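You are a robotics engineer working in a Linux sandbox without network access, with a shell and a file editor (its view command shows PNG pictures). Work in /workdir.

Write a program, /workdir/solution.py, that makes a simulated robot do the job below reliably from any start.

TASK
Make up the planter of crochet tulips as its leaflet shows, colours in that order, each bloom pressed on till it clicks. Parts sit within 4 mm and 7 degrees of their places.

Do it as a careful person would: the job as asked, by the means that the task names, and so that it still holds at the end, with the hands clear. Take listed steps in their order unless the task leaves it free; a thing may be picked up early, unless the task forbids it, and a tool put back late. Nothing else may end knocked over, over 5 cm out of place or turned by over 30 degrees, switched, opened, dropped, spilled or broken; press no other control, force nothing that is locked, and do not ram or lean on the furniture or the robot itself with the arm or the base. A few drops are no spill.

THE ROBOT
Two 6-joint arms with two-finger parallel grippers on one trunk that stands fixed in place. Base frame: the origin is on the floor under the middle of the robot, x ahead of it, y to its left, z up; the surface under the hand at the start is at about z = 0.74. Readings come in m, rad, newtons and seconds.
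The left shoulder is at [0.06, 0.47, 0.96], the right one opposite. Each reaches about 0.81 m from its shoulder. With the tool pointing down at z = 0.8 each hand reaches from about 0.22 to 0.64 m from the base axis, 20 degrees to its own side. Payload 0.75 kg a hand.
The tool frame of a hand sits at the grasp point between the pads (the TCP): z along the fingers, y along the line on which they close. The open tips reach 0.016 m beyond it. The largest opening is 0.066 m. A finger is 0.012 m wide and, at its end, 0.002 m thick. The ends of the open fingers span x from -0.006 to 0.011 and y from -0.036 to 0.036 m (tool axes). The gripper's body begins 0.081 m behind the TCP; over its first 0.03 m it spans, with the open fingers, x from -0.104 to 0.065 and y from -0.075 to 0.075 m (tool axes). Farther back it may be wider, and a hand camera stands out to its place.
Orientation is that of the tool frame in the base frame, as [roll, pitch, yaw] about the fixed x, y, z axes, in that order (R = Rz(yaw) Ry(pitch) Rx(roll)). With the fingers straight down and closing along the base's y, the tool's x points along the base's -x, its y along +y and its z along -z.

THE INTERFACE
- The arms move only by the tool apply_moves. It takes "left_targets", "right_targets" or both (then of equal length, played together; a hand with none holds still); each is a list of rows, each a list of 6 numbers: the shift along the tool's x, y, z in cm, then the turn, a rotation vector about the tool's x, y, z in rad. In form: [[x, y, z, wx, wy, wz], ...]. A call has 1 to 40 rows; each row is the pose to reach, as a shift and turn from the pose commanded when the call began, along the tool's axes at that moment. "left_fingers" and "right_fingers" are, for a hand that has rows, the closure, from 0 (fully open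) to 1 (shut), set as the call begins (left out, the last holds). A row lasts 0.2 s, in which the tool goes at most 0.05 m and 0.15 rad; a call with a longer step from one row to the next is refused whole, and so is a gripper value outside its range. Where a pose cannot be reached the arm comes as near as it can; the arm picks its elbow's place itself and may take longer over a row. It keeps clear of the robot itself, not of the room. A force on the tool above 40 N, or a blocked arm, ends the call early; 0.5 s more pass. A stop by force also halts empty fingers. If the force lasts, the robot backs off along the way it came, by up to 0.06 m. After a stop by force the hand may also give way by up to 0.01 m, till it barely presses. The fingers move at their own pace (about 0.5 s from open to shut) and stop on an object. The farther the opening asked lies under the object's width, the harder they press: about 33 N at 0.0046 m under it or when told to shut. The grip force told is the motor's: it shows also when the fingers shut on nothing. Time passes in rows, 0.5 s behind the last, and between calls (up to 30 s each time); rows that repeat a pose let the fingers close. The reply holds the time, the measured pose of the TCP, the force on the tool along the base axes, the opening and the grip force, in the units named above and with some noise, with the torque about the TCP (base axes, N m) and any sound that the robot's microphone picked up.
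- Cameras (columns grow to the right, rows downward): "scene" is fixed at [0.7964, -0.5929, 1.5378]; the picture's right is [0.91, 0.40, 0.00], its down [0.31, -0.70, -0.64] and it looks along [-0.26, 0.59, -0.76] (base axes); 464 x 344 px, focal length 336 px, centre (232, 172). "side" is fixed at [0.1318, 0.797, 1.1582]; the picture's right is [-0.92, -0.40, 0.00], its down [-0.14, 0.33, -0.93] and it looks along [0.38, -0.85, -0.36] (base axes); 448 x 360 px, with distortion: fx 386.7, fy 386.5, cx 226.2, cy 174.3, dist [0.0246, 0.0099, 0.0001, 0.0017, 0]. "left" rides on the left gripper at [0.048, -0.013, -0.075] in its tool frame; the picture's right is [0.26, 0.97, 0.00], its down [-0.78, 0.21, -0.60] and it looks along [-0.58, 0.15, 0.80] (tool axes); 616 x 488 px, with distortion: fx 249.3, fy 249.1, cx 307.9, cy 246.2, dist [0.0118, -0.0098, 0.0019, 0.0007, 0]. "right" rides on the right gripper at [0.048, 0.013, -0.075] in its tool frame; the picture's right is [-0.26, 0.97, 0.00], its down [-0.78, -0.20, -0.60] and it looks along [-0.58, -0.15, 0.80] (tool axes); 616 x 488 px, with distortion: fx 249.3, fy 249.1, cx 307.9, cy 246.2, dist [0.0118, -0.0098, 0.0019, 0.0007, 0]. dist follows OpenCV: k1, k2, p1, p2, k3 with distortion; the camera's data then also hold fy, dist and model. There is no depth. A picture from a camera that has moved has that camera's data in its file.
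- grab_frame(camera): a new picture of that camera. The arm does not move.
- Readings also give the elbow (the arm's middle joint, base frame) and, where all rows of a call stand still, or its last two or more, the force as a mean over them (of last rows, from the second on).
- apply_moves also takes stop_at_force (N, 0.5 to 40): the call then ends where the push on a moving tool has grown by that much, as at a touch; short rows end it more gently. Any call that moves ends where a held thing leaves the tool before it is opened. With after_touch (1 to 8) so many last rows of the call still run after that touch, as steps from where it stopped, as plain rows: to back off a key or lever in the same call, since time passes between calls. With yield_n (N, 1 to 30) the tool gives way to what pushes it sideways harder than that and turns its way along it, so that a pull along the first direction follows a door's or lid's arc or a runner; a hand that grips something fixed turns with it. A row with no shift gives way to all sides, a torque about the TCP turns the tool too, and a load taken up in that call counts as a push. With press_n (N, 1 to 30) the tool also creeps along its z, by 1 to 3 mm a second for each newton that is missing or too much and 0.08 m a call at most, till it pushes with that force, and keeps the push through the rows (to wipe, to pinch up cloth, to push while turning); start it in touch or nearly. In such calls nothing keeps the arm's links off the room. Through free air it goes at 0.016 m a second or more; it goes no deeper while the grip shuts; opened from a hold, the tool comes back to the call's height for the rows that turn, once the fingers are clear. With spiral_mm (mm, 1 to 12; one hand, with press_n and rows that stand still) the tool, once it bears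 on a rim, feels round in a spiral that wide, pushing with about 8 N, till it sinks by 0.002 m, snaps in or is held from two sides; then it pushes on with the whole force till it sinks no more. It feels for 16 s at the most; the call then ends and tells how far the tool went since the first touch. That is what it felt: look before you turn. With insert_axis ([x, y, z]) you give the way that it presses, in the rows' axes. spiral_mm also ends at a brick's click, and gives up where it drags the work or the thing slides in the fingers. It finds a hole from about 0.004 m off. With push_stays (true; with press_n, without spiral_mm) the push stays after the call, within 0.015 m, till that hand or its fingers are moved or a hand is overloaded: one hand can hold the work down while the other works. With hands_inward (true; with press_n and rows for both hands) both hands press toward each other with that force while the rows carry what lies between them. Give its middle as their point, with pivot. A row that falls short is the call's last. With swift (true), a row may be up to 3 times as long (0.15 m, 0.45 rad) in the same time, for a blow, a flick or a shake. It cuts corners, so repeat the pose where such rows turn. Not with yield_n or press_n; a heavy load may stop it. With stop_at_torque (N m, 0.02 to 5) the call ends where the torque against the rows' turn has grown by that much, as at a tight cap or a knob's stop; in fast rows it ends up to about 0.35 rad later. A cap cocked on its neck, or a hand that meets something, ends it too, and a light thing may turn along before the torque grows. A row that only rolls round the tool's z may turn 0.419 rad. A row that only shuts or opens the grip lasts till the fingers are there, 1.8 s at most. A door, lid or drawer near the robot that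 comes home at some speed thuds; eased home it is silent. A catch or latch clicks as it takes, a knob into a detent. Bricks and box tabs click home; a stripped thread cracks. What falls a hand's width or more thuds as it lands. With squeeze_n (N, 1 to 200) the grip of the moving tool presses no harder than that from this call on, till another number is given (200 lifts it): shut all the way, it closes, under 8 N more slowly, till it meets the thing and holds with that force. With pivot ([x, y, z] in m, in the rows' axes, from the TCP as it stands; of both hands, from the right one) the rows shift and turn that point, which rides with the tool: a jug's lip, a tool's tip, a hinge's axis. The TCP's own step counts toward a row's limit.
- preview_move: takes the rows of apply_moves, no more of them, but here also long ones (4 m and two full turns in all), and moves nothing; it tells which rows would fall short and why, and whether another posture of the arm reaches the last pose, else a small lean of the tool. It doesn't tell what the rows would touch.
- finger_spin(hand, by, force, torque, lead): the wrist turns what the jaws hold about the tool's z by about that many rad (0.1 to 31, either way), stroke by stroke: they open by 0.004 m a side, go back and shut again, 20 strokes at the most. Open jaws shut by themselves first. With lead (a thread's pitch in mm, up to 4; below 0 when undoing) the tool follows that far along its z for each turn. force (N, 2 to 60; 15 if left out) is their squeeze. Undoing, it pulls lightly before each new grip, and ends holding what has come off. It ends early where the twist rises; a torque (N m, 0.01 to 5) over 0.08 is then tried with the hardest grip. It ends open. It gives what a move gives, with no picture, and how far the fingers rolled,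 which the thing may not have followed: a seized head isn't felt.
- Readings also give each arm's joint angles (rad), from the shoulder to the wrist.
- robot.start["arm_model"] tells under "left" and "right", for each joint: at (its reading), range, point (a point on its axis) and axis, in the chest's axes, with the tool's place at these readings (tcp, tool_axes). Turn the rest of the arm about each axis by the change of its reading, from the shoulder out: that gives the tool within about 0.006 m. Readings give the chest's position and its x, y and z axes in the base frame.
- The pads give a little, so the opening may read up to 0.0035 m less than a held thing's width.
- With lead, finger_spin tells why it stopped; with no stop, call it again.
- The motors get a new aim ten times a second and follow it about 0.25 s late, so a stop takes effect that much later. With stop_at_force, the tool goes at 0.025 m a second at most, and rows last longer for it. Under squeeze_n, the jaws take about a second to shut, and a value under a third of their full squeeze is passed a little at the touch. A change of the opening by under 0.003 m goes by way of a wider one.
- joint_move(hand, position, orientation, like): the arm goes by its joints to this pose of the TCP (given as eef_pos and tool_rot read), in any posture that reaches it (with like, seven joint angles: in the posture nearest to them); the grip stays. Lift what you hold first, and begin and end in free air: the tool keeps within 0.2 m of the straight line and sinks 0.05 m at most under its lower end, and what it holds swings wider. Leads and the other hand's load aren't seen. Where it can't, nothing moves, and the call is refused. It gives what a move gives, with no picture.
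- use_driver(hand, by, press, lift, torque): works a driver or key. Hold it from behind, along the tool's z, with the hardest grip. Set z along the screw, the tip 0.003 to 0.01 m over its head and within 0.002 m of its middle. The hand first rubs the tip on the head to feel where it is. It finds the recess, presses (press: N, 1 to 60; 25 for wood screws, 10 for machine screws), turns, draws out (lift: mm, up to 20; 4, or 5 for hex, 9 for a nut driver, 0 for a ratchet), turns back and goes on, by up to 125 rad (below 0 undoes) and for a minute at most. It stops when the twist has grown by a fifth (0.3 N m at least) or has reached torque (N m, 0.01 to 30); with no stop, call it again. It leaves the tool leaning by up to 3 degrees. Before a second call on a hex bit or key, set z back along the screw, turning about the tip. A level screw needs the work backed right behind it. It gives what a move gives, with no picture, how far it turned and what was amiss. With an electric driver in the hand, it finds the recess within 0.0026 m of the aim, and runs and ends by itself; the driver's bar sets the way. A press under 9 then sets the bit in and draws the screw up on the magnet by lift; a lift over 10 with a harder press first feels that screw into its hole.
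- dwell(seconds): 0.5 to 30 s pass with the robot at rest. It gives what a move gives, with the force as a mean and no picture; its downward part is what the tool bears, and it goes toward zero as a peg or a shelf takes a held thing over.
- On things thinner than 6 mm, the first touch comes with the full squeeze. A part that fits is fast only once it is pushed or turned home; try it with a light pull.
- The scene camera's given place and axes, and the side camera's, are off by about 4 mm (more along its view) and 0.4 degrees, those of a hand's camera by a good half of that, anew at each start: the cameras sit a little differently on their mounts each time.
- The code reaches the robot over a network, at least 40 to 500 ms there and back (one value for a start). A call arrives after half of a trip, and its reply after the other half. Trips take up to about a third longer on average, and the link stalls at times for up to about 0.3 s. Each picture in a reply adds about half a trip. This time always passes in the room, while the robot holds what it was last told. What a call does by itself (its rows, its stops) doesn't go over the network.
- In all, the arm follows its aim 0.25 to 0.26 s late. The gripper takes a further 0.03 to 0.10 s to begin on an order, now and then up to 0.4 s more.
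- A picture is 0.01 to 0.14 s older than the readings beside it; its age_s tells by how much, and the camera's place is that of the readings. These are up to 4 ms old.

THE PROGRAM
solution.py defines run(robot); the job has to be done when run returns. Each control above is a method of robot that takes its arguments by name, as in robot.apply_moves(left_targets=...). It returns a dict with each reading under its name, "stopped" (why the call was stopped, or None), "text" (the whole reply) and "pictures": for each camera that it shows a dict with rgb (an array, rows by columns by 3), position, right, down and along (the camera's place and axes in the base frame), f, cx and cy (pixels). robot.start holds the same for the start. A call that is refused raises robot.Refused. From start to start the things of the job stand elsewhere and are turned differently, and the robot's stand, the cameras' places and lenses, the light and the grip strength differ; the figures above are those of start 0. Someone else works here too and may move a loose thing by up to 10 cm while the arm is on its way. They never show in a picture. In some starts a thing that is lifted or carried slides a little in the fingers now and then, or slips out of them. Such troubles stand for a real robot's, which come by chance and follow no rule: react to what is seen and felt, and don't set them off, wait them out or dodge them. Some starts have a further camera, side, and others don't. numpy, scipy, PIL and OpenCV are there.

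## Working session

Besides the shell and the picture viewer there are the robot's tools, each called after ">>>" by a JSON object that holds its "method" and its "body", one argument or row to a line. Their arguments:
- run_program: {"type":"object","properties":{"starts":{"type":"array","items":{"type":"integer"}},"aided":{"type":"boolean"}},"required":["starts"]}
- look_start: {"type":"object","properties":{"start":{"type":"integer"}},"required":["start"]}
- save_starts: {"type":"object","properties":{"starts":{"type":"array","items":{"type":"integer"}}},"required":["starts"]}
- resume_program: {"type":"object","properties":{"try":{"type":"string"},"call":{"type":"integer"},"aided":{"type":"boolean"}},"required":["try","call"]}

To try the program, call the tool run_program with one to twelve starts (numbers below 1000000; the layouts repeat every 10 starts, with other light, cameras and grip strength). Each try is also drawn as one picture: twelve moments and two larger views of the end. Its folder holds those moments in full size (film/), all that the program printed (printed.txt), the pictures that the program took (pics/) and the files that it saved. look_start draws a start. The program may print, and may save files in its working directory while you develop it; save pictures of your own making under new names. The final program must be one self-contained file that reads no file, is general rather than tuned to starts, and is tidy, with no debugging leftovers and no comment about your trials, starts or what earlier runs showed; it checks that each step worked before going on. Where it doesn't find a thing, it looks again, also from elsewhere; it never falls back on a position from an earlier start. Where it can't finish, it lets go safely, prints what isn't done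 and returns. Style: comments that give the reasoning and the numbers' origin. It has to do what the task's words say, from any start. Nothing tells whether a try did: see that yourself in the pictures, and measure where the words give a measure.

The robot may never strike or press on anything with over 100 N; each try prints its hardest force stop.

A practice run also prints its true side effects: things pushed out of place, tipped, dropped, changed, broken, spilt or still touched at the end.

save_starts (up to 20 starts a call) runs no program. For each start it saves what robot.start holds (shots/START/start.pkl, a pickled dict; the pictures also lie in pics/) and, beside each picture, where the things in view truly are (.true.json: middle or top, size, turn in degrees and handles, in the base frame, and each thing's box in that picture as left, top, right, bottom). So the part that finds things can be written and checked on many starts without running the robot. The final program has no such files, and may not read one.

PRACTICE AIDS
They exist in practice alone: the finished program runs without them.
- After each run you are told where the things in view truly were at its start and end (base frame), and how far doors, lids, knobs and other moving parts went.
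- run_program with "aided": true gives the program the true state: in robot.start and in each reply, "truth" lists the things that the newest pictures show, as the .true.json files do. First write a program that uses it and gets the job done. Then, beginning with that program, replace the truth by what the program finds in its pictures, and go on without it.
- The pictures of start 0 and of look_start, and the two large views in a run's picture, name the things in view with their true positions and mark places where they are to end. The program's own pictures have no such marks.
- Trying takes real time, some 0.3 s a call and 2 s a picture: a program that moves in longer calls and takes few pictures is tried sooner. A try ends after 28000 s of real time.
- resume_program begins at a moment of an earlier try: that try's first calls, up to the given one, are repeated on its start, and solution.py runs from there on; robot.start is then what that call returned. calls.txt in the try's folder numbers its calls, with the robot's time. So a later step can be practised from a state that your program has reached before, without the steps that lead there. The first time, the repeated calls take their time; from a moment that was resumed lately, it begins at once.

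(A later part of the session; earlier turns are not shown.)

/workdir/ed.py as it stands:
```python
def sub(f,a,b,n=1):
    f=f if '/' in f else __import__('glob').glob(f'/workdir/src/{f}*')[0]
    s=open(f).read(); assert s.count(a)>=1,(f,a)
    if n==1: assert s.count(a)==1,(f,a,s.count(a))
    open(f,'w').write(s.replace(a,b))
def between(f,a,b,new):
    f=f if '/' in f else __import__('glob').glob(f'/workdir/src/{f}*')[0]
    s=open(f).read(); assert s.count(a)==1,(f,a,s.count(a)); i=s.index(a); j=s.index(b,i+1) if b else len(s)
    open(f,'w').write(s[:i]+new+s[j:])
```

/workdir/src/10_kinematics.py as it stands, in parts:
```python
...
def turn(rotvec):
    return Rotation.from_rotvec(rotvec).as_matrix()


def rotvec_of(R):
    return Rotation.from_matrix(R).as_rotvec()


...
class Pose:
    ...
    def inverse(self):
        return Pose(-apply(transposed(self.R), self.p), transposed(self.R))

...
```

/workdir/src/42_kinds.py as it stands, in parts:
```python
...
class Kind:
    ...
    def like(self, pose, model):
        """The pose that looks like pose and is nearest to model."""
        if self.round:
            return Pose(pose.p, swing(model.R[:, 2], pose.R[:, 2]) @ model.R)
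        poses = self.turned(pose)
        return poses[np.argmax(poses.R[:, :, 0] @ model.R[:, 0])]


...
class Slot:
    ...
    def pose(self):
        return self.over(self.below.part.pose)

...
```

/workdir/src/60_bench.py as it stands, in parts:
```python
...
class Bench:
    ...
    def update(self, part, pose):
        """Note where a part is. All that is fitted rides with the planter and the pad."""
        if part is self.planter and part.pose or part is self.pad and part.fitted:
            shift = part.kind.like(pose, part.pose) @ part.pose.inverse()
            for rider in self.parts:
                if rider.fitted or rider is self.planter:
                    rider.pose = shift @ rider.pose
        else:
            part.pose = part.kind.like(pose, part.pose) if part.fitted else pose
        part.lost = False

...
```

```bash
cd /workdir && cat src/50_planning.py; sed -n 1,130p src/10_kinematics.py
```

```text
# ----------------------------------------------------------------------------
# Planning: room for the hand, routes, holds and places to watch from
# ----------------------------------------------------------------------------

LEAST_ROOM, GOOD_ROOM = 1.5 * MM, 12 * MM  # at a slow, measured pose
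TRAVEL_ROOM = 20 * MM  # on the move, where the arm trails and cuts corners
TRAVEL_HEIGHT = 85 * MM  # over the tallest loose part, which someone may have moved
LINK_RADIUS = 40 * MM
BETWEEN_ARMS = 15 * MM  # extra, since the robot's own guard bends the moves before they touch


class NoWay(Trouble):
    """The arm has not moved, as it found no free way."""


def link_axes(arm, q):
    """Points along the upper arm and the forearm."""
    elbow, wrist = arm.chain.links(q)[:2]
    share = np.linspace(0, 1, 9)[:, None]
    return np.concatenate([elbow[..., None, :] + share * (end - elbow)[..., None, :]
                           for end in (arm.chain.shoulder, wrist)], axis=-2)


def hand_corners(opening):
    finger = FINGER.corners + [0, opening / 2, 0]
    return np.vstack([finger, finger * [1, -1, 1], HAND_BODY.corners])


def height(tools, opening, load=None):
    """The gap between hand and table in each pose; load holds points of a held part, in the tool frame."""
    points = np.vstack([hand_corners(opening)] + [load] * (load is not None))
    return (tools.R[..., 2, :] @ points.T).min(-1) + tools.p[..., 2] - TABLE_Z


def tightness(room):
    """What speaks against a pose with so little room."""
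    return np.where(room < LEAST_ROOM, np.inf, 3 * np.maximum(1 - room / GOOD_ROOM, 0) ** 2)


def arm_skin(arm, q, opening):
    """Points on the surface of an arm and its hand."""
    finger = FINGER.skin[::3] + [0, opening / 2, 0]
    hand = np.vstack([finger, finger * [1, -1, 1], HAND_BODY.skin[::12]])
    ball = LINK_RADIUS * unit([way for way in itertools.product((-1, 0, 1), repeat=3) if any(way)])
    return np.vstack([arm.chain.tool(q).place(hand), (link_axes(arm, q)[:, None] + ball).reshape(-1, 3)])


class Space:
    """The things that one arm has to keep clear of: the table, points on things and on the other arm."""

    def __init__(self, arm, things, other_arm=np.zeros((0, 3))):
        self.arm = arm
        self.tree = cKDTree(np.vstack([things, other_arm]))
        self.points = np.ascontiguousarray(self.tree.data.T, np.float32)
        self.extra = np.r_[np.zeros(len(things)), np.full(len(other_arm), BETWEEN_ARMS)]

    def room(self, q, opening, load=None, enough=TRAVEL_ROOM):
        """The smallest gap to anything in each posture, up to enough."""
        tools, corners = self.arm.chain.tool(q), hand_corners(opening)
        room = np.minimum(height(tools, opening, load), self._gaps(link_axes(self.arm, q), LINK_RADIUS, enough))
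        if load is not None:
            room = np.minimum(room, self._gaps(tools.place(load), 2 * MM, enough))
        low, high = corners.min(0) - enough - BETWEEN_ARMS, corners.max(0) + enough + BETWEEN_ARMS
        for k in np.flatnonzero(room > 0):
            x, y, z = np.float32(tools.R[k].T) @ self.points - np.float32(tools.p[k] @ tools.R[k])[:, None]
            y = np.abs(y)
            near = np.flatnonzero((x > low[0]) & (x < high[0]) & (y < high[1]) & (z > low[2]) & (z < high[2]))
            local = np.c_[x[near], y[near], z[near]]
            gaps = np.minimum(HAND_BODY.gap(local), FINGER.gap(local - [0, opening / 2, 0]))
            room[k] = (gaps - self.extra[near]).min(initial=room[k])
        return room

    def _gaps(self, centres, radius, enough):
        gaps, nearest = self.tree.query(centres, distance_upper_bound=enough + BETWEEN_ARMS + radius)
        return (gaps - radius - np.r_[self.extra, 0][nearest]).min(-1, initial=enough)

    def route(self, start, goal, opening, load=None):
        """Postures from start to goal: the shortest free way over a few points between them.

        The ends may be tight and low; the room and the height asked for grow with the distance from them.
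        """
        chain, ends = self.arm.chain, np.array([start, goal])
        tools, end_room = chain.tool(ends), self.room(ends, opening, load)
        end_height = height(tools, opening, load)
        vias = [chain.solve(tools.shifted(UP * up * MM - tools.R[..., 2] * back * MM))
                for up, back in ((0, 50), (0, 100), (50, 0), (50, 50), (100, 0), (60, 120), (170, 60))]
        random = np.random.default_rng(0)
        mixes = random.dirichlet([1] * 3, 30) @ np.vstack([vias[-1], self.arm.parked]) + random.normal(0, 0.15, (30, 6))
        nodes = np.vstack(vias + [self.arm.parked, mixes])
        nodes = np.vstack([ends, nodes[chain.possible(nodes)]])
        sweep = length((nodes[:, None] - nodes) * [0.5, 0.5, 0.4, 0.15, 0.2, 0.1])  # about what the hand moves
        cost, free = sweep + 0.03, set()

        def leg(i, j):
            return np.linspace(nodes[i], nodes[j], int(sweep[i, j] / (12 * MM)) + 3)

        def blocked(i, j):
            q = leg(i, j)
            way = chain.tool(q).p[:, None] - tools.p
            need = np.minimum((end_room - 2 * MM + 0.25 * np.maximum(length(way) - 60 * MM, 0)).min(1), TRAVEL_ROOM)
            high = np.minimum((end_height - 10 * MM + 0.5 * length(way[..., :2])).min(1), TRAVEL_HEIGHT)
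            return (height(chain.tool(q), opening, load) < high).any() or (self.room(q, opening, load) < need).any()

        while True:
            before = sparse.csgraph.dijkstra(cost, indices=0, return_predecessors=True)[1]
            if before[1] < 0:
                raise NoWay(f"there is no free way for the {self.arm.side} arm")
            way = [1]
            while way[0]:
                way.insert(0, before[way[0]])
            for i, j in zip(way, way[1:]):
                if (i, j) not in free and blocked(i, j):
                    cost[i, j] = cost[j, i] = np.inf
                    break
                free.add((i, j))
            else:
                return np.vstack([leg(i, j)[1:] for i, j in zip(way, way[1:])])


SETTING_RISE = 30 * MM  # a part is set down on the table from so high
WIDE, LOOSE = 16 * MM, 8 * MM  # the spare opening with which the hand comes to a part and leaves it
WITHDRAWAL = (12 * MM, 40 * MM)  # an opened hand leaves by so much up and back


def backed_off(tools, away):
    """Tool poses shifted up and back by away, but not toward either jaw."""
    across = tools.R[..., 1]
    return tools.shifted((UP - across * across[..., 2:]) * away[0] - tools.R[..., 2] * away[1])


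class Stop:
    """The ways in which an arm could take a part from some places, or leave it there.

    There is a way for each place, each turn in which the part looks the same and
    each hold. At first a way costs only the arm's strain and the nearness of the table;
    the room between other things, which is slow to work out, is added on demand.
    """

    def __init__(self, space, kind, places, holds, rise=None):
        """Without rise the part is taken; else it is brought down from so high above."""
        self.space, self.arm, self.holds, self.checked = space, space.arm, holds, set()
        self.rise, self.away, self.spare = (kind.lift, kind.approach, WIDE) if rise is None else (rise, WITHDRAWAL, LOOSE)
        self.places = kind.turned(places)
        chain, tools = self.arm.chain, self.places[:, :, None] @ stacked([hold.tool for hold in holds])
        near = length(tools.p - chain.hand * tools.R[..., 2] - chain.shoulder) < chain.upper + chain.fore
        sensible = near & (tools.R[..., 2, 2] < -0.25) & (np.abs(tools.R[..., 2, 1]) < 0.45)  # from above, jaws fairly level
        q = self.postures(tools[sensible])
        # Where the wrist would spin on so short a way, it is nearly straight in between.
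        smooth = np.abs(q - q[:, :1]).max((1, 2), initial=0) < 1.2
        strain = chain.strain(q)
        self.strain, self.cost = np.full((2,) + sensible.shape, np.inf)
        self.strain[sensible] = np.where(smooth, (strain[:, 0] + strain.max(1)) / 2, np.inf)
        self.cost[sensible] = self.strain[sensible] + tightness(height(tools[sensible], holds[0].width + self.spare))

    def postures(self, tools):
        """At the part, on the open hand's way (two) and on the part's way straight up (three)."""
        poses = [backed_off(tools, np.multiply(self.away, share)) for share in (0, 0.35, 1)]
        poses += [tools.shifted(UP * self.rise * share) for share in (0.15, 0.5, 1)]
        return self.arm.chain.solve(stacked(poses, tools.p.ndim - 1))

    def check(self, way):
        space, hold = self.space, self.holds[way[2]]
        q = self.postures(self.places[way[:2]] @ hold.tool)
        room = space.room(q[:3], hold.opening(self.spare), enough=GOOD_ROOM).min()
        if room > LEAST_ROOM:
            room = min(room, space.room(q[3:], hold.width, enough=GOOD_ROOM).min())
        self.cost[way] = self.strain[way] + tightness(room)
        self.checked.add(way)

    def best(self):
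        """The cheapest way: its place, turn and hold."""
        while True:
            way = np.unravel_index(self.cost.argmin(), self.cost.shape)
            if way in self.checked or np.isinf(self.cost[way]):
                return way
            self.check(way)

    def cheapest(self):
        return self.cost[self.best()]


@dataclass
class Move:
    """The first move of a plan: an arm takes a part at source and leaves it at target."""
    cost: float = np.inf  # of the whole plan
    arm: Arm = None
    hold: Hold = None
    source: Pose = None
    target: Pose = None
    last: bool = True


def first_move(starts, goals, goal_cost=0.0, puts=(), picks=(), stage_cost=0.0, direct=True):
    """The cheapest plan from starts to goals, with up to two rests on the table between.

    starts, goals, puts and picks have a Stop for each arm; a grip is
    an arm together with a hold. Room is checked only along the best plan so far.
    """
    def costs(stops):
        return np.concatenate([stop.cost.min(1) for stop in stops], axis=1)  # by place and grip

    def way(stops, place, grip):
        side, hold = divmod(grip, len(starts[0].holds))
        return stops[side], (place, stops[side].cost[place, :, hold].argmin(), hold)

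    dislike = np.array([hold.dislike for stop in starts for hold in stop.holds])
    while True:
        start, goal = costs(starts)[0] + dislike, costs(goals) + np.reshape(goal_cost, (-1, 1))
        onward, resting = [goal.min(0)], []
        if puts:
            put, pick = costs(puts), costs(picks) + dislike
            for _ in range(2):
                resting.append((pick + onward[-1]).min(1) + stage_cost)
                via = (put + resting[-1][:, None]).min(0)
                onward.append(np.minimum(onward[0], via))
            if not direct:
                onward[-1] = via
        grip = (start + onward[-1]).argmin()
        total, plan = start[grip] + onward[-1][grip], [way(starts, 0, grip)]
        if np.isinf(total):
            return Move()
        for left in reversed(range(len(resting))):
            if onward[left + 1][grip] != onward[0][grip]:
                place = (put[:, grip] + resting[left]).argmin()
                plan.append(way(puts, place, grip))
                grip = (pick[place] + onward[left]).argmin()
                plan.append(way(picks, place, grip))
        plan.append(way(goals, goal[:, grip].argmin(), grip))
        unchecked = [(stop, index) for stop, index in plan[:1] + plan[:0:-1] if index not in stop.checked]
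        if not unchecked:
            (start, source), (end, target) = plan[:2]
            return Move(total, start.arm, start.holds[source[2]], start.places[source[:2]], end.places[target[:2]],
                        len(plan) == 2)
        stop, index = unchecked[0]
        stop.check(index)


def lookouts(space, points, parts, eyes, nearest, steepness):
    """Postures from which an arm's camera sees these points, the best first.

    A good one is near, is not hidden by the parts or a hand, and looks across
    the lines of sight from the eyes that have looked already, and down by about steepness.
    """
    arm, middle = space.arm, points.mean(0)
    around, up, far, lift, pan = (grid.ravel() for grid in np.meshgrid(
        np.arange(0, 360, 15) * DEG, np.array([22, 33, 45, 60]) * DEG, nearest * np.array([1, 1.25, 1.55, 1.95, 2.45, 3.4]),
        np.array([2, 12, 22]) * DEG, np.array([-25, 0, 25]) * DEG))
    eye = middle + far[:, None] * (about(2, around) @ about(1, -up))[..., 0]
    tools = arm.looking(eye, eye + apply(about(2, pan), middle - eye), lift)
    q = arm.chain.solve(tools)
    strain = arm.chain.strain(q)
    able = strain < 2.5
    eye, tools, q, strain, around, up, far = (column[able] for column in (eye, tools, q, strain, around, up, far))
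    seen = np.zeros(len(q))
    for point in points:
        rays = unit(eye - point)
        met = [hand_entry(arm.other.tool, arm.other.opening, point, rays),
               hand_entry(UPRIGHT, FULL_OPENING, arm.chain.mount().p, -apply(transposed(tools.R), rays), 4 * MM, body=False)]
        met += [part.met(point, rays) for part in parts]
        # What stands close behind is in the way too if it is green, like most that is measured.
        behind = [part.met(point, -rays, 2 * MM) for part in parts if part.kind in (STEM_KIND, LEAVES_KIND)]
        x, y, z = np.abs(apply(transposed(tools.R @ arm.chain.mount().R), rays).T)
        met.append(np.where((x < 1.1 * z) & (y < 0.85 * z), np.inf, 0))  # the picture spans 1.23 by 0.98 each way
        seen += np.isinf(np.min(met, axis=0)) * (1 - 0.7 * np.isfinite(np.min(behind + [far * np.inf], axis=0)))
    worth = (seen / len(points)) ** 2 / far / (1 + strain / 2) / (1 + ((up - steepness) / (25 * DEG)) ** 2)
    for k, earlier in enumerate(eyes):
        apart = around - np.arctan2(*(earlier - middle)[1::-1])
        worth *= 0.1 + (np.sin(apart) ** 2 if k == 0 else np.minimum(wrap(apart) ** 2, 0.3))
    for k in np.argsort(-worth):
        if worth[k] > 0 and space.room(q[k:k + 1], FULL_OPENING)[0] >= TRAVEL_ROOM:
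            yield q[k]
import contextlib
import itertools
from dataclasses import dataclass, field, replace
from functools import cached_property, lru_cache

import cv2
import numpy as np
from scipy import ndimage, sparse
from scipy.optimize import least_squares, linear_sum_assignment
from scipy.spatial import ConvexHull, cKDTree
from scipy.spatial.transform import Rotation

# ----------------------------------------------------------------------------
# Geometry helpers. Lengths are in m and angles in rad, in the base frame.
# ----------------------------------------------------------------------------

MM = 1e-3
DEG = np.pi / 180
UP = np.array([0.0, 0.0, 1.0])
TABLE_Z = 0.74


def unit(v):
    v = np.asarray(v, float)
    return v / np.maximum(np.linalg.norm(v, axis=-1, keepdims=True), 1e-12)


def length(v):
    return np.linalg.norm(v, axis=-1)


def wrap(angle, period=2 * np.pi):
    return (angle + period / 2) % period - period / 2


def turn(rotvec):
    return Rotation.from_rotvec(rotvec).as_matrix()


def rotvec_of(R):
    return Rotation.from_matrix(R).as_rotvec()


def about(axis, angle):
    """Rotations about the x, y or z axis (0, 1, 2), for any array of angles."""
    c, s = np.cos(angle), np.sin(angle)
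    i, j = (axis + 1) % 3, (axis + 2) % 3
    R = np.zeros(np.shape(angle) + (3, 3))
    R[..., axis, axis] = 1
    R[..., i, i], R[..., j, j], R[..., j, i], R[..., i, j] = c, c, s, -s
    return R


def apply(R, v):
    return np.einsum("...ij,...j->...i", R, v)


def transposed(R):
    return np.swapaxes(R, -1, -2)


def cross_matrix(v):
    return np.cross(np.eye(3), v[..., None, :])


def swing(a, b):
    """The smallest rotation that takes direction a to direction b."""
    axis = np.cross(a, b)
    if length(axis) < 1e-9:
        axis = np.cross(a, [1.0, 0.1, 0.0])
    return turn(unit(axis) * angle_between(a, b))


def leaning(heading, tilt):
    """Tool axes: fingers down, then leant forward by tilt toward heading.

    The fingers close along a level line and the camera is on the underside,
    from where it sees the foot of a held part and what lies below it.
    """
    heading, tilt = np.broadcast_arrays(heading, tilt)
    return about(2, heading) @ about(1, np.pi - tilt)


@dataclass
class Pose:
    """Place and axes of a frame (or of an array of frames)."""
    p: np.ndarray
    R: np.ndarray

    def __matmul__(self, other):
        return Pose(self.p + apply(self.R, other.p), self.R @ other.R)

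    def __getitem__(self, index):
        return Pose(self.p[index], self.R[index])

    def inverse(self):
        return Pose(-apply(transposed(self.R), self.p), transposed(self.R))

    def place(self, points):
        """Points given in this frame, in the outer frame."""
        return np.asarray(points) @ transposed(self.R) + self.p[..., None, :] \
            if np.ndim(points) > 1 else apply(self.R, np.asarray(points, float)) + self.p

    def local(self, points):
        return (np.asarray(points) - self.p) @ self.R

    def shifted(self, shift):
        p = self.p + shift
        return Pose(p, np.broadcast_to(self.R, p.shape + (3,)))

    def nudged(self, step):
        """Shifted by step[:3] and turned about its own origin by step[3:]."""
        return Pose(self.p + step[:3], turn(step[3:]) @ self.R)

    def toward(self, goal, share):
        share = np.asarray(share, float)[..., None]
        return Pose(self.p + share * (goal.p - self.p),
                    turn(share * rotvec_of(goal.R @ self.R.T)) @ self.R)


def standing(x, y, yaw=0.0, z=TABLE_Z):
    x, y, yaw, z = np.broadcast_arrays(x, y, yaw, z)
    return Pose(np.stack([x, y, z], -1).astype(float), about(2, yaw))


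def stacked(poses, axis=0):
    return Pose(np.stack([pose.p for pose in poses], axis), np.stack([pose.R for pose in poses], axis))


def yaw_of(pose):
```

```bash
cd /workdir && python3 - <<'E'
from ed import *
sub('60','''            shift = part.kind.like(pose, part.pose) @ part.pose.inverse()
''','''            shift = part.kind.like(pose, part.pose) @ part.pose.inverse()
            shift.R = turn(rotvec_of(shift.R))  # or rounding errors would double at each update
''')
E
cat lg.sh; ls runs | tail -12; cat dev/j.py | head -150
```

```text
#!/bin/bash
# lg.sh RUN [pattern]  compact log
for d in /workdir/runs/$1*; do echo "== $(basename $d)"; grep -E "${2:-MOVE|PRINT|CHECK |!|settle|entry|pushed|Error}" $d/log.txt | sed -E 's/ +/ /g; s/\[ /[/g; s/truth \[[^]]*\] //' | cut -c1-${W:-150}; done
044_start8
045_start3
046_start10
046_start11
046_start12
046_start13
046_start14
046_start15
046_start16
046_start17
046_start18
046_start19
# ---- full job with logging ----
import traceback
def _err(part):
    """truth of the nearest thing of that kind against the belief"""
    key={'planter':'planter','pad':'pad','leaf pair':'leaf'}.get(part.kind.name,part.kind.name.split()[-1])
    c=part.kind.shape.corners; p=part.pose.place((c.min(0)+c.max(0))/2)
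    T=[t for t in DEV.truth if key in t['name']]
    if not T: return ''
    t=min(T,key=lambda t:length(np.array(t['centre'])-p)); return f"truth {t['centre']} d{(np.array(t['centre'])-p)/MM} yaw{t['yaw']} tilt{t['tilt']} z{t['foot_top_z']}"
class Dev(Job):
    def dev_state(s): return dict(colours=[x.kind.name.split()[0] for x in s.steps[3]] if s.steps else None,slots=[(s.parts.index(x.part) if x.part else None,x.done) for x in s.slots],path=P2(s.path),decided=s.decided,
        holds=[a.held and (P2(a.hold.tool),a.hold.width,a.hold.fits) for a in s.arms])
    def dev_restore(s,d):
        s.lay_out(d['colours']); s.path=d['path'] and Pose(*d['path']); s.decided=d['decided']
        for x,(k,done) in zip(s.slots,d['slots']): x.part=None if k is None else s.parts[k]; x.done=done; x.clicked=x.kind.clicks and k is not None
        for a,h in zip(s.arms,d['holds']): a.hold=h and Hold(Pose(*h[0]),h[1],fits=h[2])
    def advance(s): checkpoint(s); dump_views(); return super().advance()
    def choose_site(s):
        super().choose_site(); log('SITE',s.site.p*100,yaw_of(s.site)/DEG,bool(s.path))
    def carry_out(s,m,part,slot=None):
        if m.arm:
            t=m.target@m.hold.tool
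            log('MOVE',part.kind.name,m.arm.side,'%.1f'%m.cost,'from',part.pose.p[:2]*100,('slot %d'%s.slots.index(slot)) if m.last else 'rest',m.target.p[:2]*100,'h%d t%d'%(np.arctan2(t.R[1,2],t.R[0,2])/DEG,m.hold.tilt),'at',m.hold.tool.place(PINCH)/MM)
        super().carry_out(m,part,slot)
    def drag(s,m,path): log('MOVE drag',m.arm.side,path.p[-1]*100); super().drag(m,path); log('  dragged',s.planter.pose.p*100,yaw_of(s.planter.pose)/DEG,_err(s.planter))
    def adjust(s,slot,m):
        log('MOVE adjust',slot.kind.name); DEV.adj=getattr(DEV,'adj',0)+1
        if DEV.adj>globals().get('MOST_ADJ',16): raise Hopeless('dev: adjusts')
        super().adjust(slot,m)
    def check(s,slot,views):
        r=super().check(slot,views); p=slot.part
        seat=slot.plumb
        m=p.kind.shape.middle*UP*p.kind.clicks
        log('  CHECK',s.slots.index(slot),p.kind.name,'%.1f'%(r/MM),slot.done,(p.pose.place(m)-seat.place(m))/MM,rotvec_of(p.kind.like(p.pose,seat).R@seat.R.T)/DEG,_err(p)); return r
    def tip_in(s,arm,slot,seat):
        st=arm.straight
        def t(*a,**k):
            st(*a,**k); g=a[0]@arm.grip; h=arm.tool@arm.grip; log('  tip',(h.p-g.p)/MM@seat.R,rotvec_of(h.R@g.R.T)/DEG@seat.R,DEV.last.get(arm.side+'_contact_force'))
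        arm.straight=t
        try: return super().tip_in(arm,slot,seat)
        finally: del arm.straight
    def set_plumb(s,arm,slot):
        m=slot.kind.shape.middle*UP; b=((arm.tool@arm.grip).place(m)-slot.plumb.place(m))/MM
        super().set_plumb(arm,slot); log('  plumb',b,'->',((arm.tool@arm.grip).place(m)-slot.plumb.place(m))/MM)
    def push_home(s,arm,slot,*a):
        log('  entry',((arm.tool@arm.grip).p-slot.pose.p)/MM)
        try: super().push_home(arm,slot,*a)
        finally: log('  pushed',((arm.tool@arm.grip).p-slot.pose.p)/MM,'F',DEV.last.get(arm.side+'_contact_force'))
_settle=Arm.settle
def _s(self,goal,point,*a,**k):
    r=_settle(self,goal,point,*a,**k)
    if r>1.5*MM: log('  settle miss',(goal-self.tool.place(point))/MM,'F',DEV.last.get(self.side+'_contact_force'))
    return r
Arm.settle=_s
_print=print
def print(*a,**k):
    if k.get('file'): return _print(*a,**k)
    _print(*a); log('PRINT',*a)
_lower=Arm.lower
def _l(self,point,bottom,force,step,done=lambda:False):
    T=[]
    def d():
        F=DEV.last.get(self.side+'_contact_force'); T.append('%.1f/%s'%((self.tool.place(point)-bottom)[2]/MM,F and '%.0f'%F[2])); return done()
    try: _lower(self,point,bottom,force,step,d)
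    finally:
        if force>2: log('  lower',*T)
Arm.lower=_l
def find_ck(robot):
    t=robot.start['time_s']
    if t<1: return None
    best=None
    for f in sorted(glob.glob('/workdir/runs/*/log.txt')):
        for l in open(f):
            if 'CHECKPOINT' in l and abs(float(l.split()[1][:-2])-t)<0.6:
                c=os.path.basename(os.path.dirname(f))+'/ck%s.pkl'%l.split()[3]
                d=pickle.load(open('/workdir/runs/'+c,'rb')); s=d['state']
                e=sum(np.abs(Chain(d['start'],side).read(robot.start,side)-a['aim']).max() for side,a in zip(('left','right'),s['arms']))
                if best is None or e<best[0]: best=e,c
    log('RESUME',best); return best[1]
def run(robot):
    CK=find_ck(robot)
    job=begin(robot,Dev,CK)
    try:
        try:
            if not CK: job.begin()
            job.work(); print('END done=%d/17'%sum(x.done for x in job.slots))
        except (Hopeless,Trouble) as reason: print('Giving up:',reason)
        job.finish()
    except Exception: log(traceback.format_exc()); raise
    finally: dump_views()
```

```bash
cd /workdir && for s in 11 12 13; do echo "=== $s"; W=200 ./lg.sh 046_start$s 'CHECK .*bloom|plumb|PRINT' | head -60; done
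```

```text
=== 11
== 046_start11
[67 138s] PRINT The leaflet shows, from the left: red, yellow, purple, white, pink
[640 1352s] plumb [-2.4 2.4 -4.5] -> [-0.1 -0.4 -4.6]
[644 1358s] CHECK 11 red bloom 0.4 False [-1.5 2.8 -5.4] [-0.9 0.8 0. ] d[-1.1 -2.4 -0.9] yaw5.0 tilt0 z[0.877, 0.917]
[658 1390s] plumb [-1.6 2.8 -5.5] -> [0.7 1. -5.7]
[662 1395s] CHECK 11 red bloom 1.8 False [5. -2.1 -5.5] [-0.6 -0.6 -0. ] d[-0.4 -2.8 -0.1] yaw5.0 tilt0 z[0.877, 0.917]
[664 1402s] CHECK 11 red bloom 0.4 False [3.4 -2.5 -4.3] [0.7 1.3 0. ] d[1.5 -2.7 -1.2] yaw5.0 tilt0 z[0.877, 0.917]
[677 1430s] plumb [3.8 -2.8 -4.2] -> [0.6 0.1 -3.7]
[681 1435s] CHECK 11 red bloom 1.9 False [1.8 -4.3 -3.3] [1.2 -0.2 -0. ] d[-1. -2.7 -1.3] yaw6.0 tilt0 z[0.877, 0.917]
[683 1443s] CHECK 11 red bloom 0.5 False [2.7 -5.5 -3.3] [2.4 0.6 0. ] d[-1.3 -2.5 -0.9] yaw6.0 tilt0 z[0.877, 0.917]
[700 1477s] plumb [2.9 -5.6 -3.1] -> [-0.3 -0.7 -2.8]
[704 1482s] CHECK 11 red bloom 1.9 False [-2.6 -3.3 -2.7] [1. 1.1 0. ] d[-1.5 -4.2 -2.1] yaw8.0 tilt1 z[0.877, 0.917]
[706 1491s] CHECK 11 red bloom 0.4 False [-2.4 -4.8 -4.6] [1.8 -0.5 -0. ] d[-1.8 -2.8 -0.8] yaw8.0 tilt1 z[0.877, 0.917]
[723 1525s] plumb [-3.6 -4.7 -3.9] -> [-0.2 -0.7 -3.6]
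[727 1530s] CHECK 11 red bloom 1.9 False [3.6 -2.7 -3.4] [1.7 0.1 0. ] d[0.2 -4.2 -2. ] yaw7.0 tilt1 z[0.877, 0.917]
[729 1538s] CHECK 11 red bloom 0.5 False [5.1 -4.8 -5.7] [2.2 1.9 0. ] d[-0.9 -2.1 0.1] yaw7.0 tilt1 z[0.877, 0.917]
[746 1572s] plumb [6.1 -4.7 -5.8] -> [0.2 -0.3 -5.1]
[750 1578s] CHECK 11 red bloom 1.9 False [3.3 -5.7 -2.9] [2.5 0.1 -0. ] d[0.6 -3.4 -1.5] yaw5.0 tilt1 z[0.877, 0.918]
[752 1586s] CHECK 11 red bloom 0.5 False [3.8 -6.3 -2.7] [3.3 1.7 0. ] d[-0.1 -2.7 -0.9] yaw5.0 tilt1 z[0.877, 0.918]
[786 1656s] plumb [4.8 1.4 0.2] -> [0.3 -0.2 0.4]
[790 1661s] CHECK 12 yellow bloom 0.4 True [-0. -0.1 0.5] [-0. -0.1 -0. ] d[-1.3 -2.6 -1.1] yaw25.0 tilt0 z[0.899, 0.939]
[819 1731s] plumb [-3.2 -3. 1.6] -> [-0. 0.4 1.9]
[823 1736s] CHECK 13 purple bloom 0.5 False [-2. 1.2 0.7] [-0.4 -0. -0. ] d[-1.2 -4. -0.7] yaw22.0 tilt1 z[0.887, 0.928]
[836 1768s] plumb [-2.2 0.9 1. ] -> [-0.6 0. 0.8]
[840 1774s] CHECK 13 purple bloom 1.9 False [4.9 2.1 1.5] [-0.2 0.2 -0. ] d[-1.4 -3. -0.1] yaw21.0 tilt1 z[0.886, 0.928]
[843 1782s] CHECK 13 purple bloom 0.3 False [2.3 2.8 3.6] [-1. 2. 0.] d[-1. -2.9 -0.4] yaw21.0 tilt1 z[0.886, 0.928]
[856 1809s] plumb [2.9 3.3 10.2] -> [-0.3 0.4 10.1]
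[860 1813s] CHECK 13 purple bloom 1.8 False [0.5 0.6 9.5] [-0.2 0.2 0. ] d[-1.3 -3.1 0.6] yaw21.0 tilt0 z[0.887, 0.927]
[862 1822s] CHECK 13 purple bloom 0.4 False [2.5 -0.5 16.8] [-0.4 0.1 0. ] d[-1.4 -3.3 2.4] yaw21.0 tilt0 z[0.887, 0.927]
[880 1867s] plumb [2. -0.1 49.5] -> [0.1 -0.6 50. ]
[884 1872s] CHECK 13 purple bloom 2.3 False [-11.4 -6.2 73.2] [-0.2 0.7 -0. ] d[-0.4 -2.5 9.3] yaw20.0 tilt1 z[0.886, 0.928]
[887 1880s] CHECK 13 purple bloom 0.4 False [-13.3 21.9 105.3] [1.9 -4.9 -0. ] d[-3.2 -3.8 14.9] yaw20.0 tilt1 z[0.886, 0.928]
[888 1886s] PRINT Trouble: no hand can get at the purple bloom.
[889 1893s] PRINT Trouble: no hand can get at the purple bloom.
[889 1893s] PRINT Trouble: there is no way to fit the pink bloom.
[889 1893s] PRINT Trouble: there is no way to fit the pink bloom.
[889 1893s] PRINT Trouble: there is no way to fit the pink bloom.
[889 1893s] PRINT Trouble: there is no way to fit the pink bloom.
[889 1893s] PRINT Trouble: there is no way to fit the pink bloom.
[889 1893s] PRINT Giving up: too much went wrong
=== 12
== 046_start12
[66 123s] PRINT The leaflet shows, from the left: red, yellow, purple, white, pink
[98 214s] PRINT Trouble: something keeps the hand from the red bloom.
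[627 1196s] plumb [1.3 -1.7 0.5] -> [0.2 0.3 0.6]
[631 1200s] CHECK 11 red bloom 0.4 True [0.6 0.2 1.2] [-1.1 0.3 -0. ] d[-3.5 -5.3 -0.4] yaw106.0 tilt0 z[0.877, 0.917]
[666 1274s] plumb [-1.3 1.5 0. ] -> [-0.5 0.6 0.2]
[670 1279s] CHECK 12 yellow bloom 0.5 True [0.4 0.1 0.8] [0.2 -0. 0. ] d[-2.9 -4.9 -0. ] yaw-50.0 tilt0 z[0.899, 0.939]
[693 1325s] plumb [0.9 0.8 1. ] -> [0.1 -0.5 1.1]
[697 1329s] CHECK 13 purple bloom 0.4 True [0.1 -1.4 1.3] [1.1 0. -0. ] d[-2.6 -6.4 0.2] yaw36.0 tilt1 z[0.887, 0.928]
[721 1380s] plumb [0.2 0.8 1.1] -> [-0.3 0. 0.9]
[725 1384s] CHECK 14 white bloom 0.5 True [-0.8 0.7 0.4] [-0. -0.1 -0. ] d[-50.9 9.2 0.6] yaw36.0 tilt1 z[0.887, 0.928]
[743 1422s] plumb [0.1 0. 1.5] -> [0.1 0. 1.5]
[747 1426s] CHECK 15 pink bloom 0.4 True [-0.3 0.3 0.9] [0. 0.4 0. ] d[-101.8 -4.9 -11.9] yaw36.0 tilt1 z[0.887, 0.928]
[798 1539s] CHECK 11 red bloom 0.3 True [-0.3 0.1 0.7] [0.3 0.2 -0. ] d[-2.8 -4.8 0.6] yaw107.0 tilt0 z[0.877, 0.917]
[798 1539s] CHECK 12 yellow bloom 0.3 True [-0.4 0.6 0.5] [-0.4 -0.4 0. ] d[-2.9 -5.4 0.9] yaw-50.0 tilt0 z[0.899, 0.939]
[798 1539s] CHECK 13 purple bloom 0.2 True [-0.1 -1.9 0.9] [1.1 -0.5 -0. ] d[-2.8 -6. 0.5] yaw36.0 tilt1 z[0.887, 0.928]
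[798 1539s] CHECK 14 white bloom 0.3 True [-1.1 -0.1 1. ] [-0. -0.5 -0. ] d[-51.3 10.1 0.3] yaw36.0 tilt1 z[0.887, 0.928]
[798 1539s] CHECK 15 pink bloom 0.3 True [-0.8 0.5 1.2] [-0.1 -0.3 0. ] d[-102.3 -4.5 -11.8] yaw36.0 tilt1 z[0.887, 0.928]
[798 1539s] PRINT Trouble: no hand can get at the pad.
[799 1547s] PRINT Trouble: no hand can get at the pad.
[799 1547s] PRINT Trouble: no hand can get at the pad.
[799 1547s] PRINT Trouble: no hand can get at the pad.
[799 1547s] PRINT Trouble: no hand can get at the pad.
[831 1617s] CHECK 11 red bloom 0.2 True [-0.6 0.1 0.8] [0.4 -0.2 -0. ] d[-2.9 -5.1 0.5] yaw107.0 tilt0 z[0.877, 0.917]
[831 1617s] CHECK 12 yellow bloom 0.3 True [-0.6 0.4 0.3] [-0.2 -0.4 -0. ] d[-2.4 -5.6 0.9] yaw-51.0 tilt0 z[0.899, 0.939]
[831 1617s] CHECK 13 purple bloom 0.3 False [0. -2.4 0.8] [1.2 -0.3 -0. ] d[-2.9 -5.5 0.4] yaw36.0 tilt1 z[0.887, 0.928]
[831 1617s] CHECK 14 white bloom 0.3 True [-1.4 0. 1. ] [0. -1. -0.] d[-50.8 10. 0.1] yaw36.0 tilt1 z[0.887, 0.928]
[831 1617s] CHECK 15 pink bloom 0.3 True [-0.9 0.1 1.1] [0.2 -0.4 -0. ] d[-101.9 -4. -11.8] yaw36.0 tilt1 z[0.887, 0.928]
[842 1636s] plumb [-0.2 -3.1 1.3] -> [0.6 -0.2 1.5]
[846 1641s] CHECK 13 purple bloom 1.7 False [-3. 3.1 0.8] [-0.7 -1.5 -0. ] d[-0.9 -6.5 0.4] yaw36.0 tilt0 z[0.887, 0.927]
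[849 1649s] CHECK 13 purple bloom 0.3 False [-2.2 3.1 0.1] [-1.8 -0.8 0. ] d[-1.8 -6.8 0.5] yaw36.0 tilt0 z[0.887, 0.927]
[860 1671s] plumb [-2.3 3.5 -0. ] -> [0.3 0.4 0.3]
[864 1675s] CHECK 13 purple bloom 1.2 True [0.2 0.9 0.3] [-0.4 -0. -0. ] d[-1.7 -5.7 0.1] yaw36.0 tilt1 z[0.887, 0.928]
[866 1681s] CHECK 13 purple bloom 0.3 True [0.2 0.8 0.5] [-0.6 0.3 -0. ] d[-1.7 -5.8 -0.4] yaw36.0 tilt1 z[0.887, 0.928]
[880 1721s] CHECK 11 red bloom 0.3 True [-0.4 -0.4 0.5] [-0.1 0.1 0. ] d[-2.8 -4.6 0.8] yaw107.0 tilt0 z[0.877, 0.917]
[880 1721s] CHECK 12 yellow bloom 0.3 True [-0.4 -0.1 0.1] [0.5 -0.7 -0. ] d[-3.1 -5. 1. ] yaw-51.0 tilt0 z[0.899, 0.939]
[880 1721s] CHECK 13 purple bloom 0.2 False [1.7 -1.8 1. ] [1.2 0.6 -0. ] d[-2.8 -5.2 0.3] yaw36.0 tilt1 z[0.887, 0.928]
[880 1721s] CHECK 14 white bloom 0.2 True [-0.8 0.1 0.9] [0. -0.4 0. ] d[-49.7 11. 0.5] yaw36.0 tilt1 z[0.887, 0.928]
[880 1721s] CHECK 15 pink bloom 0.3 True [-0.7 0.2 1.2] [0. -0. -0.] d[-100.6 -3. -11.7] yaw36.0 tilt1 z[0.887, 0.928]
[891 1741s] plumb [1.7 -1.7 1. ] -> [0.7 0.2 1.8]
[895 1745s] CHECK 13 purple bloom 1.2 True [-1.6 0.7 0.7] [-0. -0.9 -0. ] d[-1.4 -5.8 0.1] yaw36.0 tilt0 z[0.887, 0.927]
[897 1751s] CHECK 13 purple bloom 0.3 True [-1.4 0.8 0.1] [-0.6 -0.5 0. ] d[-1.6 -5.9 0. ] yaw36.0 tilt0 z[0.887, 0.927]
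[911 1798s] CHECK 11 red bloom 0.3 True [-0.1 0.1 0.2] [-0.4 -0. 0. ] d[-2.9 -5.7 0.8] yaw107.0 tilt0 z[0.877, 0.917]
[911 1798s] CHECK 12 yellow bloom 0.3 True [-0.2 0.3 0.1] [-0.5 0.1 0. ] d[-3.1 -6.2 0.9] yaw-50.0 tilt0 z[0.899, 0.939]
[911 1798s] CHECK 13 purple bloom 0.3 True [-1.2 0.2 0.4] [-0.1 -0.3 -0. ] d[-2.9 -6. 0.5] yaw36.0 tilt0 z[0.887, 0.927]
[911 1798s] CHECK 14 white bloom 0.3 True [-0.5 -0.5 0.3] [0.1 -0.6 -0. ] d[-52.8 12.5 0.3] yaw36.0 tilt0 z[0.887, 0.927]
[911 1798s] CHECK 15 pink bloom 0.3 True [-0.4 -0.2 0.5] [0.1 0.2 0. ] d[-103.6 -1.9 -11.8] yaw36.0 tilt0 z[0.887, 0.927]
[911 1798s] PRINT END done=16/17
=== 13
== 046_start13
[66 116s] PRINT The leaflet shows, from the left: red, yellow, purple, white, pink
[457 854s] PRINT Trouble: no hand can get at the leaf pair.
[458 860s] PRINT Trouble: no hand can get at the leaf pair.
[458 860s] PRINT Trouble: no hand can get at the leaf pair.
[458 860s] PRINT Trouble: no hand can get at the leaf pair.
[458 860s] PRINT Trouble: no hand can get at the leaf pair.
[694 1271s] PRINT Trouble: there is no free way for the left arm.
[694 1271s] PRINT While backing off: there is no free way for the left arm.
[715 1321s] plumb [1.8 0.5 1.1] -> [0.3 0.5 1.3]
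[719 1325s] CHECK 11 red bloom 0.4 True [0.2 0.1 1. ] [-0.9 0.2 -0. ] d[5. -1.3 -1.2] yaw-135.0 tilt1 z[0.877, 0.917]
[755 1395s] plumb [4.7 4. 0.4] -> [1.1 -0.5 1.1]
[759 1399s] CHECK 12 yellow bloom 0.5 True [0.8 0.6 0.6] [-0.7 0.2 -0. ] d[5.5 -2.1 -0.7] yaw35.0 tilt0 z[0.899, 0.939]
[787 1451s] plumb [-0.1 2.5 0.1] -> [-0. 0.5 0.3]
[791 1456s] CHECK 13 purple bloom 0.4 False [3.4 1.7 0.2] [0.1 1.2 0. ] d[6.3 -2.1 -1.5] yaw-113.0 tilt1 z[0.887, 0.928]
[804 1478s] plumb [3.6 1.6 0.3] -> [-1.1 0.6 0.5]
[808 1483s] CHECK 13 purple bloom 1.9 False [6.1 -5.1 0.6] [1.1 2.8 -0. ] d[6.2 -1.3 -1.2] yaw-110.0 tilt2 z[0.886, 0.928]
[810 1488s] CHECK 13 purple bloom 0.4 False [1.7 -4.8 1.3] [2.3 2.3 -0. ] d[6.5 -1.2 -1.5] yaw-110.0 tilt2 z[0.886, 0.928]
[826 1514s] plumb [1.3 -4.6 1.3] -> [-0.1 0.8 2.1]
[830 1518s] CHECK 13 purple bloom 1.9 False [1.2 2.5 1. ] [0.4 -0.1 0. ] d[7.3 -1.1 -1.5] yaw-110.0 tilt0 z[0.887, 0.927]
[832 1524s] CHECK 13 purple bloom 0.3 True [-0.6 0.7 1.1] [-1. 0.4 0. ] d[7.3 -1.7 -1.6] yaw-110.0 tilt0 z[0.887, 0.927]
[860 1577s] plumb [1.1 1.4 -1.1] -> [0.1 0.6 -1. ]
[864 1581s] CHECK 14 white bloom 0.4 True [-0.1 0.4 -1.7] [-0. -0.6 -0. ] d[38.2 42.6 -0.9] yaw-110.0 tilt0 z[0.887, 0.927]
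[895 1636s] plumb [6.7 5.6 -3.3] -> [-0.4 0. -2.7]
[899 1640s] CHECK 15 pink bloom 0.4 False [-0.9 0.2 -3.4] [-0.3 -0.2 0. ] d[36. 95.4 -13.4] yaw-110.0 tilt0 z[0.887, 0.927]
[911 1662s] plumb [-0.9 -0.4 -3.4] -> [-0.5 -0.3 -3.3]
[915 1667s] CHECK 15 pink bloom 1.7 False [5.1 12. -8.9] [-0. -0.3 0. ] d[37. 94.3 -13.5] yaw-110.0 tilt0 z[0.887, 0.927]
[917 1674s] CHECK 15 pink bloom 0.4 False [6. 10.7 -8.6] [-0.2 -1. 0. ] d[37.6 94.7 -13.9] yaw-110.0 tilt0 z[0.887, 0.927]
[929 1699s] plumb [9.4 7.2 -8.5] -> [2.4 0.8 -4.9]
[933 1704s] CHECK 15 pink bloom 1.9 False [4.2 3.4 -9.1] [-1.6 1.4 -0. ] d[43.1 104.2 -18.7] yaw-109.0 tilt0 z[0.887, 0.927]
[935 1710s] CHECK 15 pink bloom 0.4 False [5.6 9. -13.5] [-3.7 2. -0. ] d[41.7 98.7 -14.3] yaw-109.0 tilt0 z[0.887, 0.927]
[939 1721s] PRINT Trouble: the pink bloom is not where it was.
[939 1721s] PRINT Giving up: too much went wrong
```

```bash
cd /workdir && ls runs/046_start12 | grep -v '^ck' | head -20; cat runs/046_start12/printed.txt | tail -5; cat dev/h.py | head -120
```

```text
calls.txt
film
film.png
log.txt
pics
printed.txt
solution.py
views.pkl
Trouble: no hand can get at the pad.
Trouble: no hand can get at the pad.
Trouble: no hand can get at the pad.
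Trouble: no hand can get at the pad.
END done=16/17
# ---- dev harness ----
import pickle,time,types,glob,os
np.set_printoptions(precision=1,suppress=True,linewidth=170)
DEV=types.SimpleNamespace(calls=0,views=[],truth=[],start=None,t=0,log=open('log.txt','w'),bench=None)
_call=Link.call
def _logged(self,name,**k):
    DEV.calls+=1
    r=_call(self,name,**k)
    if r.get('truth'): DEV.truth=r['truth']
    DEV.t=r.get('time_s',DEV.t); DEV.last=r
    odd=[l for l in r['text'].splitlines() if l.startswith('heard')]+([r['stopped']] if r['stopped'] else [])
    if odd: log('  !',name,odd)
    return r
Link.call=_logged
def log(*a): print(f'[{DEV.calls} {DEV.t:.0f}s]',*a,file=DEV.log,flush=True)
_look=Arm.look
def _looked(self):
    v=_look(self); v.n=len(DEV.views); v.fits=[]
    DEV.views.append(dict(side=v.arm.side,q=v.q,opening=v.opening,oq=v.other[1:],lens=v.lens,distortion=v.distortion,focal=v.focal,pose=P2(v.pose),call=DEV.calls,truth=DEV.truth,fits=v.fits)); return v
Arm.look=_looked
def P2(p): return None if p is None else (np.array(p.p),np.array(p.R))
def dump_views():
    pickle.dump(dict(start=DEV.start,state=state(DEV.bench),views=DEV.views),open('views.pkl','wb'))
SHAPES=dict(PLANTER=PLANTER,PAD=PAD,EYELETS=EYELETS,RACK=RACK,STEM=STEM,LEAVES=LEAVES,TOADSTOOL=TOADSTOOL,**BLOOMS)
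def shname(s): return next((k for k,x in SHAPES.items() if x is s),'?')
_fit=fit_widely; _fit1=fit
def fit(*a):
    DEV.nfit=getattr(DEV,'nfit',0)+1; _fit1(*a)
def fit_widely(guesses,views,reach=8*MM):
    before=[g.pose for g in guesses]; DEV.nfit=0; _fit(guesses,views,reach)
    if len(views)<=8 and not getattr(DEV,'quiet',0):
        rec=[(shname(g.shape),P2(g.pose),P2(b),g.spread,P2(g.frame),[(r.kind.name,P2(r.pose),r in g.rivals) for r in g.screens]) for g,b in zip(guesses,before)]
        for v in views: v.fits.append(rec)
        log('  fit'+('*%d'%DEV.nfit)*(DEV.nfit>1),[v.n for v in views],*[f"{shname(g.shape)} a{g.agreement:.2f} s{g.shown/MM:.0f} d{(g.pose.p-b.p)/MM} r{rotvec_of(g.pose.R@b.R.T)/DEG} q{g.doubt(np.zeros(3))/MM:.1f}" for g,b in zip(guesses,before)])
_find=Slices.find
def _quiet_find(self,*a):
    DEV.quiet=1; r=_find(self,*a); DEV.quiet=0; log('  find',a[0].name,len(self.views),[(round(g.agreement,2),(g.pose.p/MM).round().tolist(),round(g.pose.R[2,2],2)) for g in r]); return r
Slices.find=_quiet_find
def state(b):
    return dict(calls=DEV.calls,arms=[dict({k:getattr(a,k,None) for k in('trim','aim','aim_known','grey','finger_pixels')},errors=a.chain.errors,anchor=P2(a.chain.anchor),grip=P2(a.grip),held=b.parts.index(a.held) if a.held else None) for a in b.arms],
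        parts=[(P2(p.pose),p.fitted,p.lost) for p in b.parts],seen=b.clutter.seen_through.astype(np.uint8),extra=b.dev_state() if hasattr(b,'dev_state') else None)
def checkpoint(b,tag=''):
    pickle.dump(dict(start=DEV.start,state=state(b)),open(f'ck{DEV.calls}.pkl','wb')); log('CHECKPOINT',DEV.calls,tag)
def restore(b,s):
    for a,d in zip(b.arms,s['arms']):
        for k in('trim','aim','aim_known','grey','finger_pixels'): setattr(a,k,d[k])
        a.chain.errors=d['errors']; a.chain.anchor=Pose(*d['anchor']); a.grip=d['grip'] and Pose(*d['grip']); a.held=None if d['held'] is None else b.parts[d['held']]
    for p,(pose,f,*l) in zip(b.parts,s['parts']): p.pose=pose and Pose(*pose); p.fitted=f; p.lost=l[0] if l else False
    b.clutter.seen_through=s['seen'].astype(int)
def begin(robot,cls,ck=None):
    if ck:
        d=pickle.load(open(glob.glob('/workdir/runs/'+ck)[0],'rb')); DEV.start=d['start']; b=cls(types.SimpleNamespace(start=d['start'])); b.link.robot=robot; restore(b,d['state']); DEV.calls=d['state']['calls']
        if d['state']['extra'] is not None: b.dev_restore(d['state']['extra'])
        b.link.call('dwell',seconds=0.5)
    else:
        DEV.start={k:v for k,v in robot.start.items() if k!='truth'}; b=cls(robot)
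    DEV.bench=b; return b
def tr(*names):
    for t in DEV.truth:
        if any(n in t['name'] for n in names): log('   truth',t['name'],t['centre'],'yaw',t['yaw'],'tilt',t['tilt'],t['foot_top_z'])
def tn(part):
    p=part.pose.place(part.kind.shape.corners).mean(0); key={'planter':'planter','pad':'pad'}.get(part.kind.name,part.kind.name.split()[-1])
    T=[t for t in DEV.truth if key in t['name']]
    if T: t=min(T,key=lambda t:length(np.array(t['centre'])-p)); log('   truth',t['name'],t['centre'],'yaw',t['yaw'],'tilt',t['tilt'],t['foot_top_z'])
```

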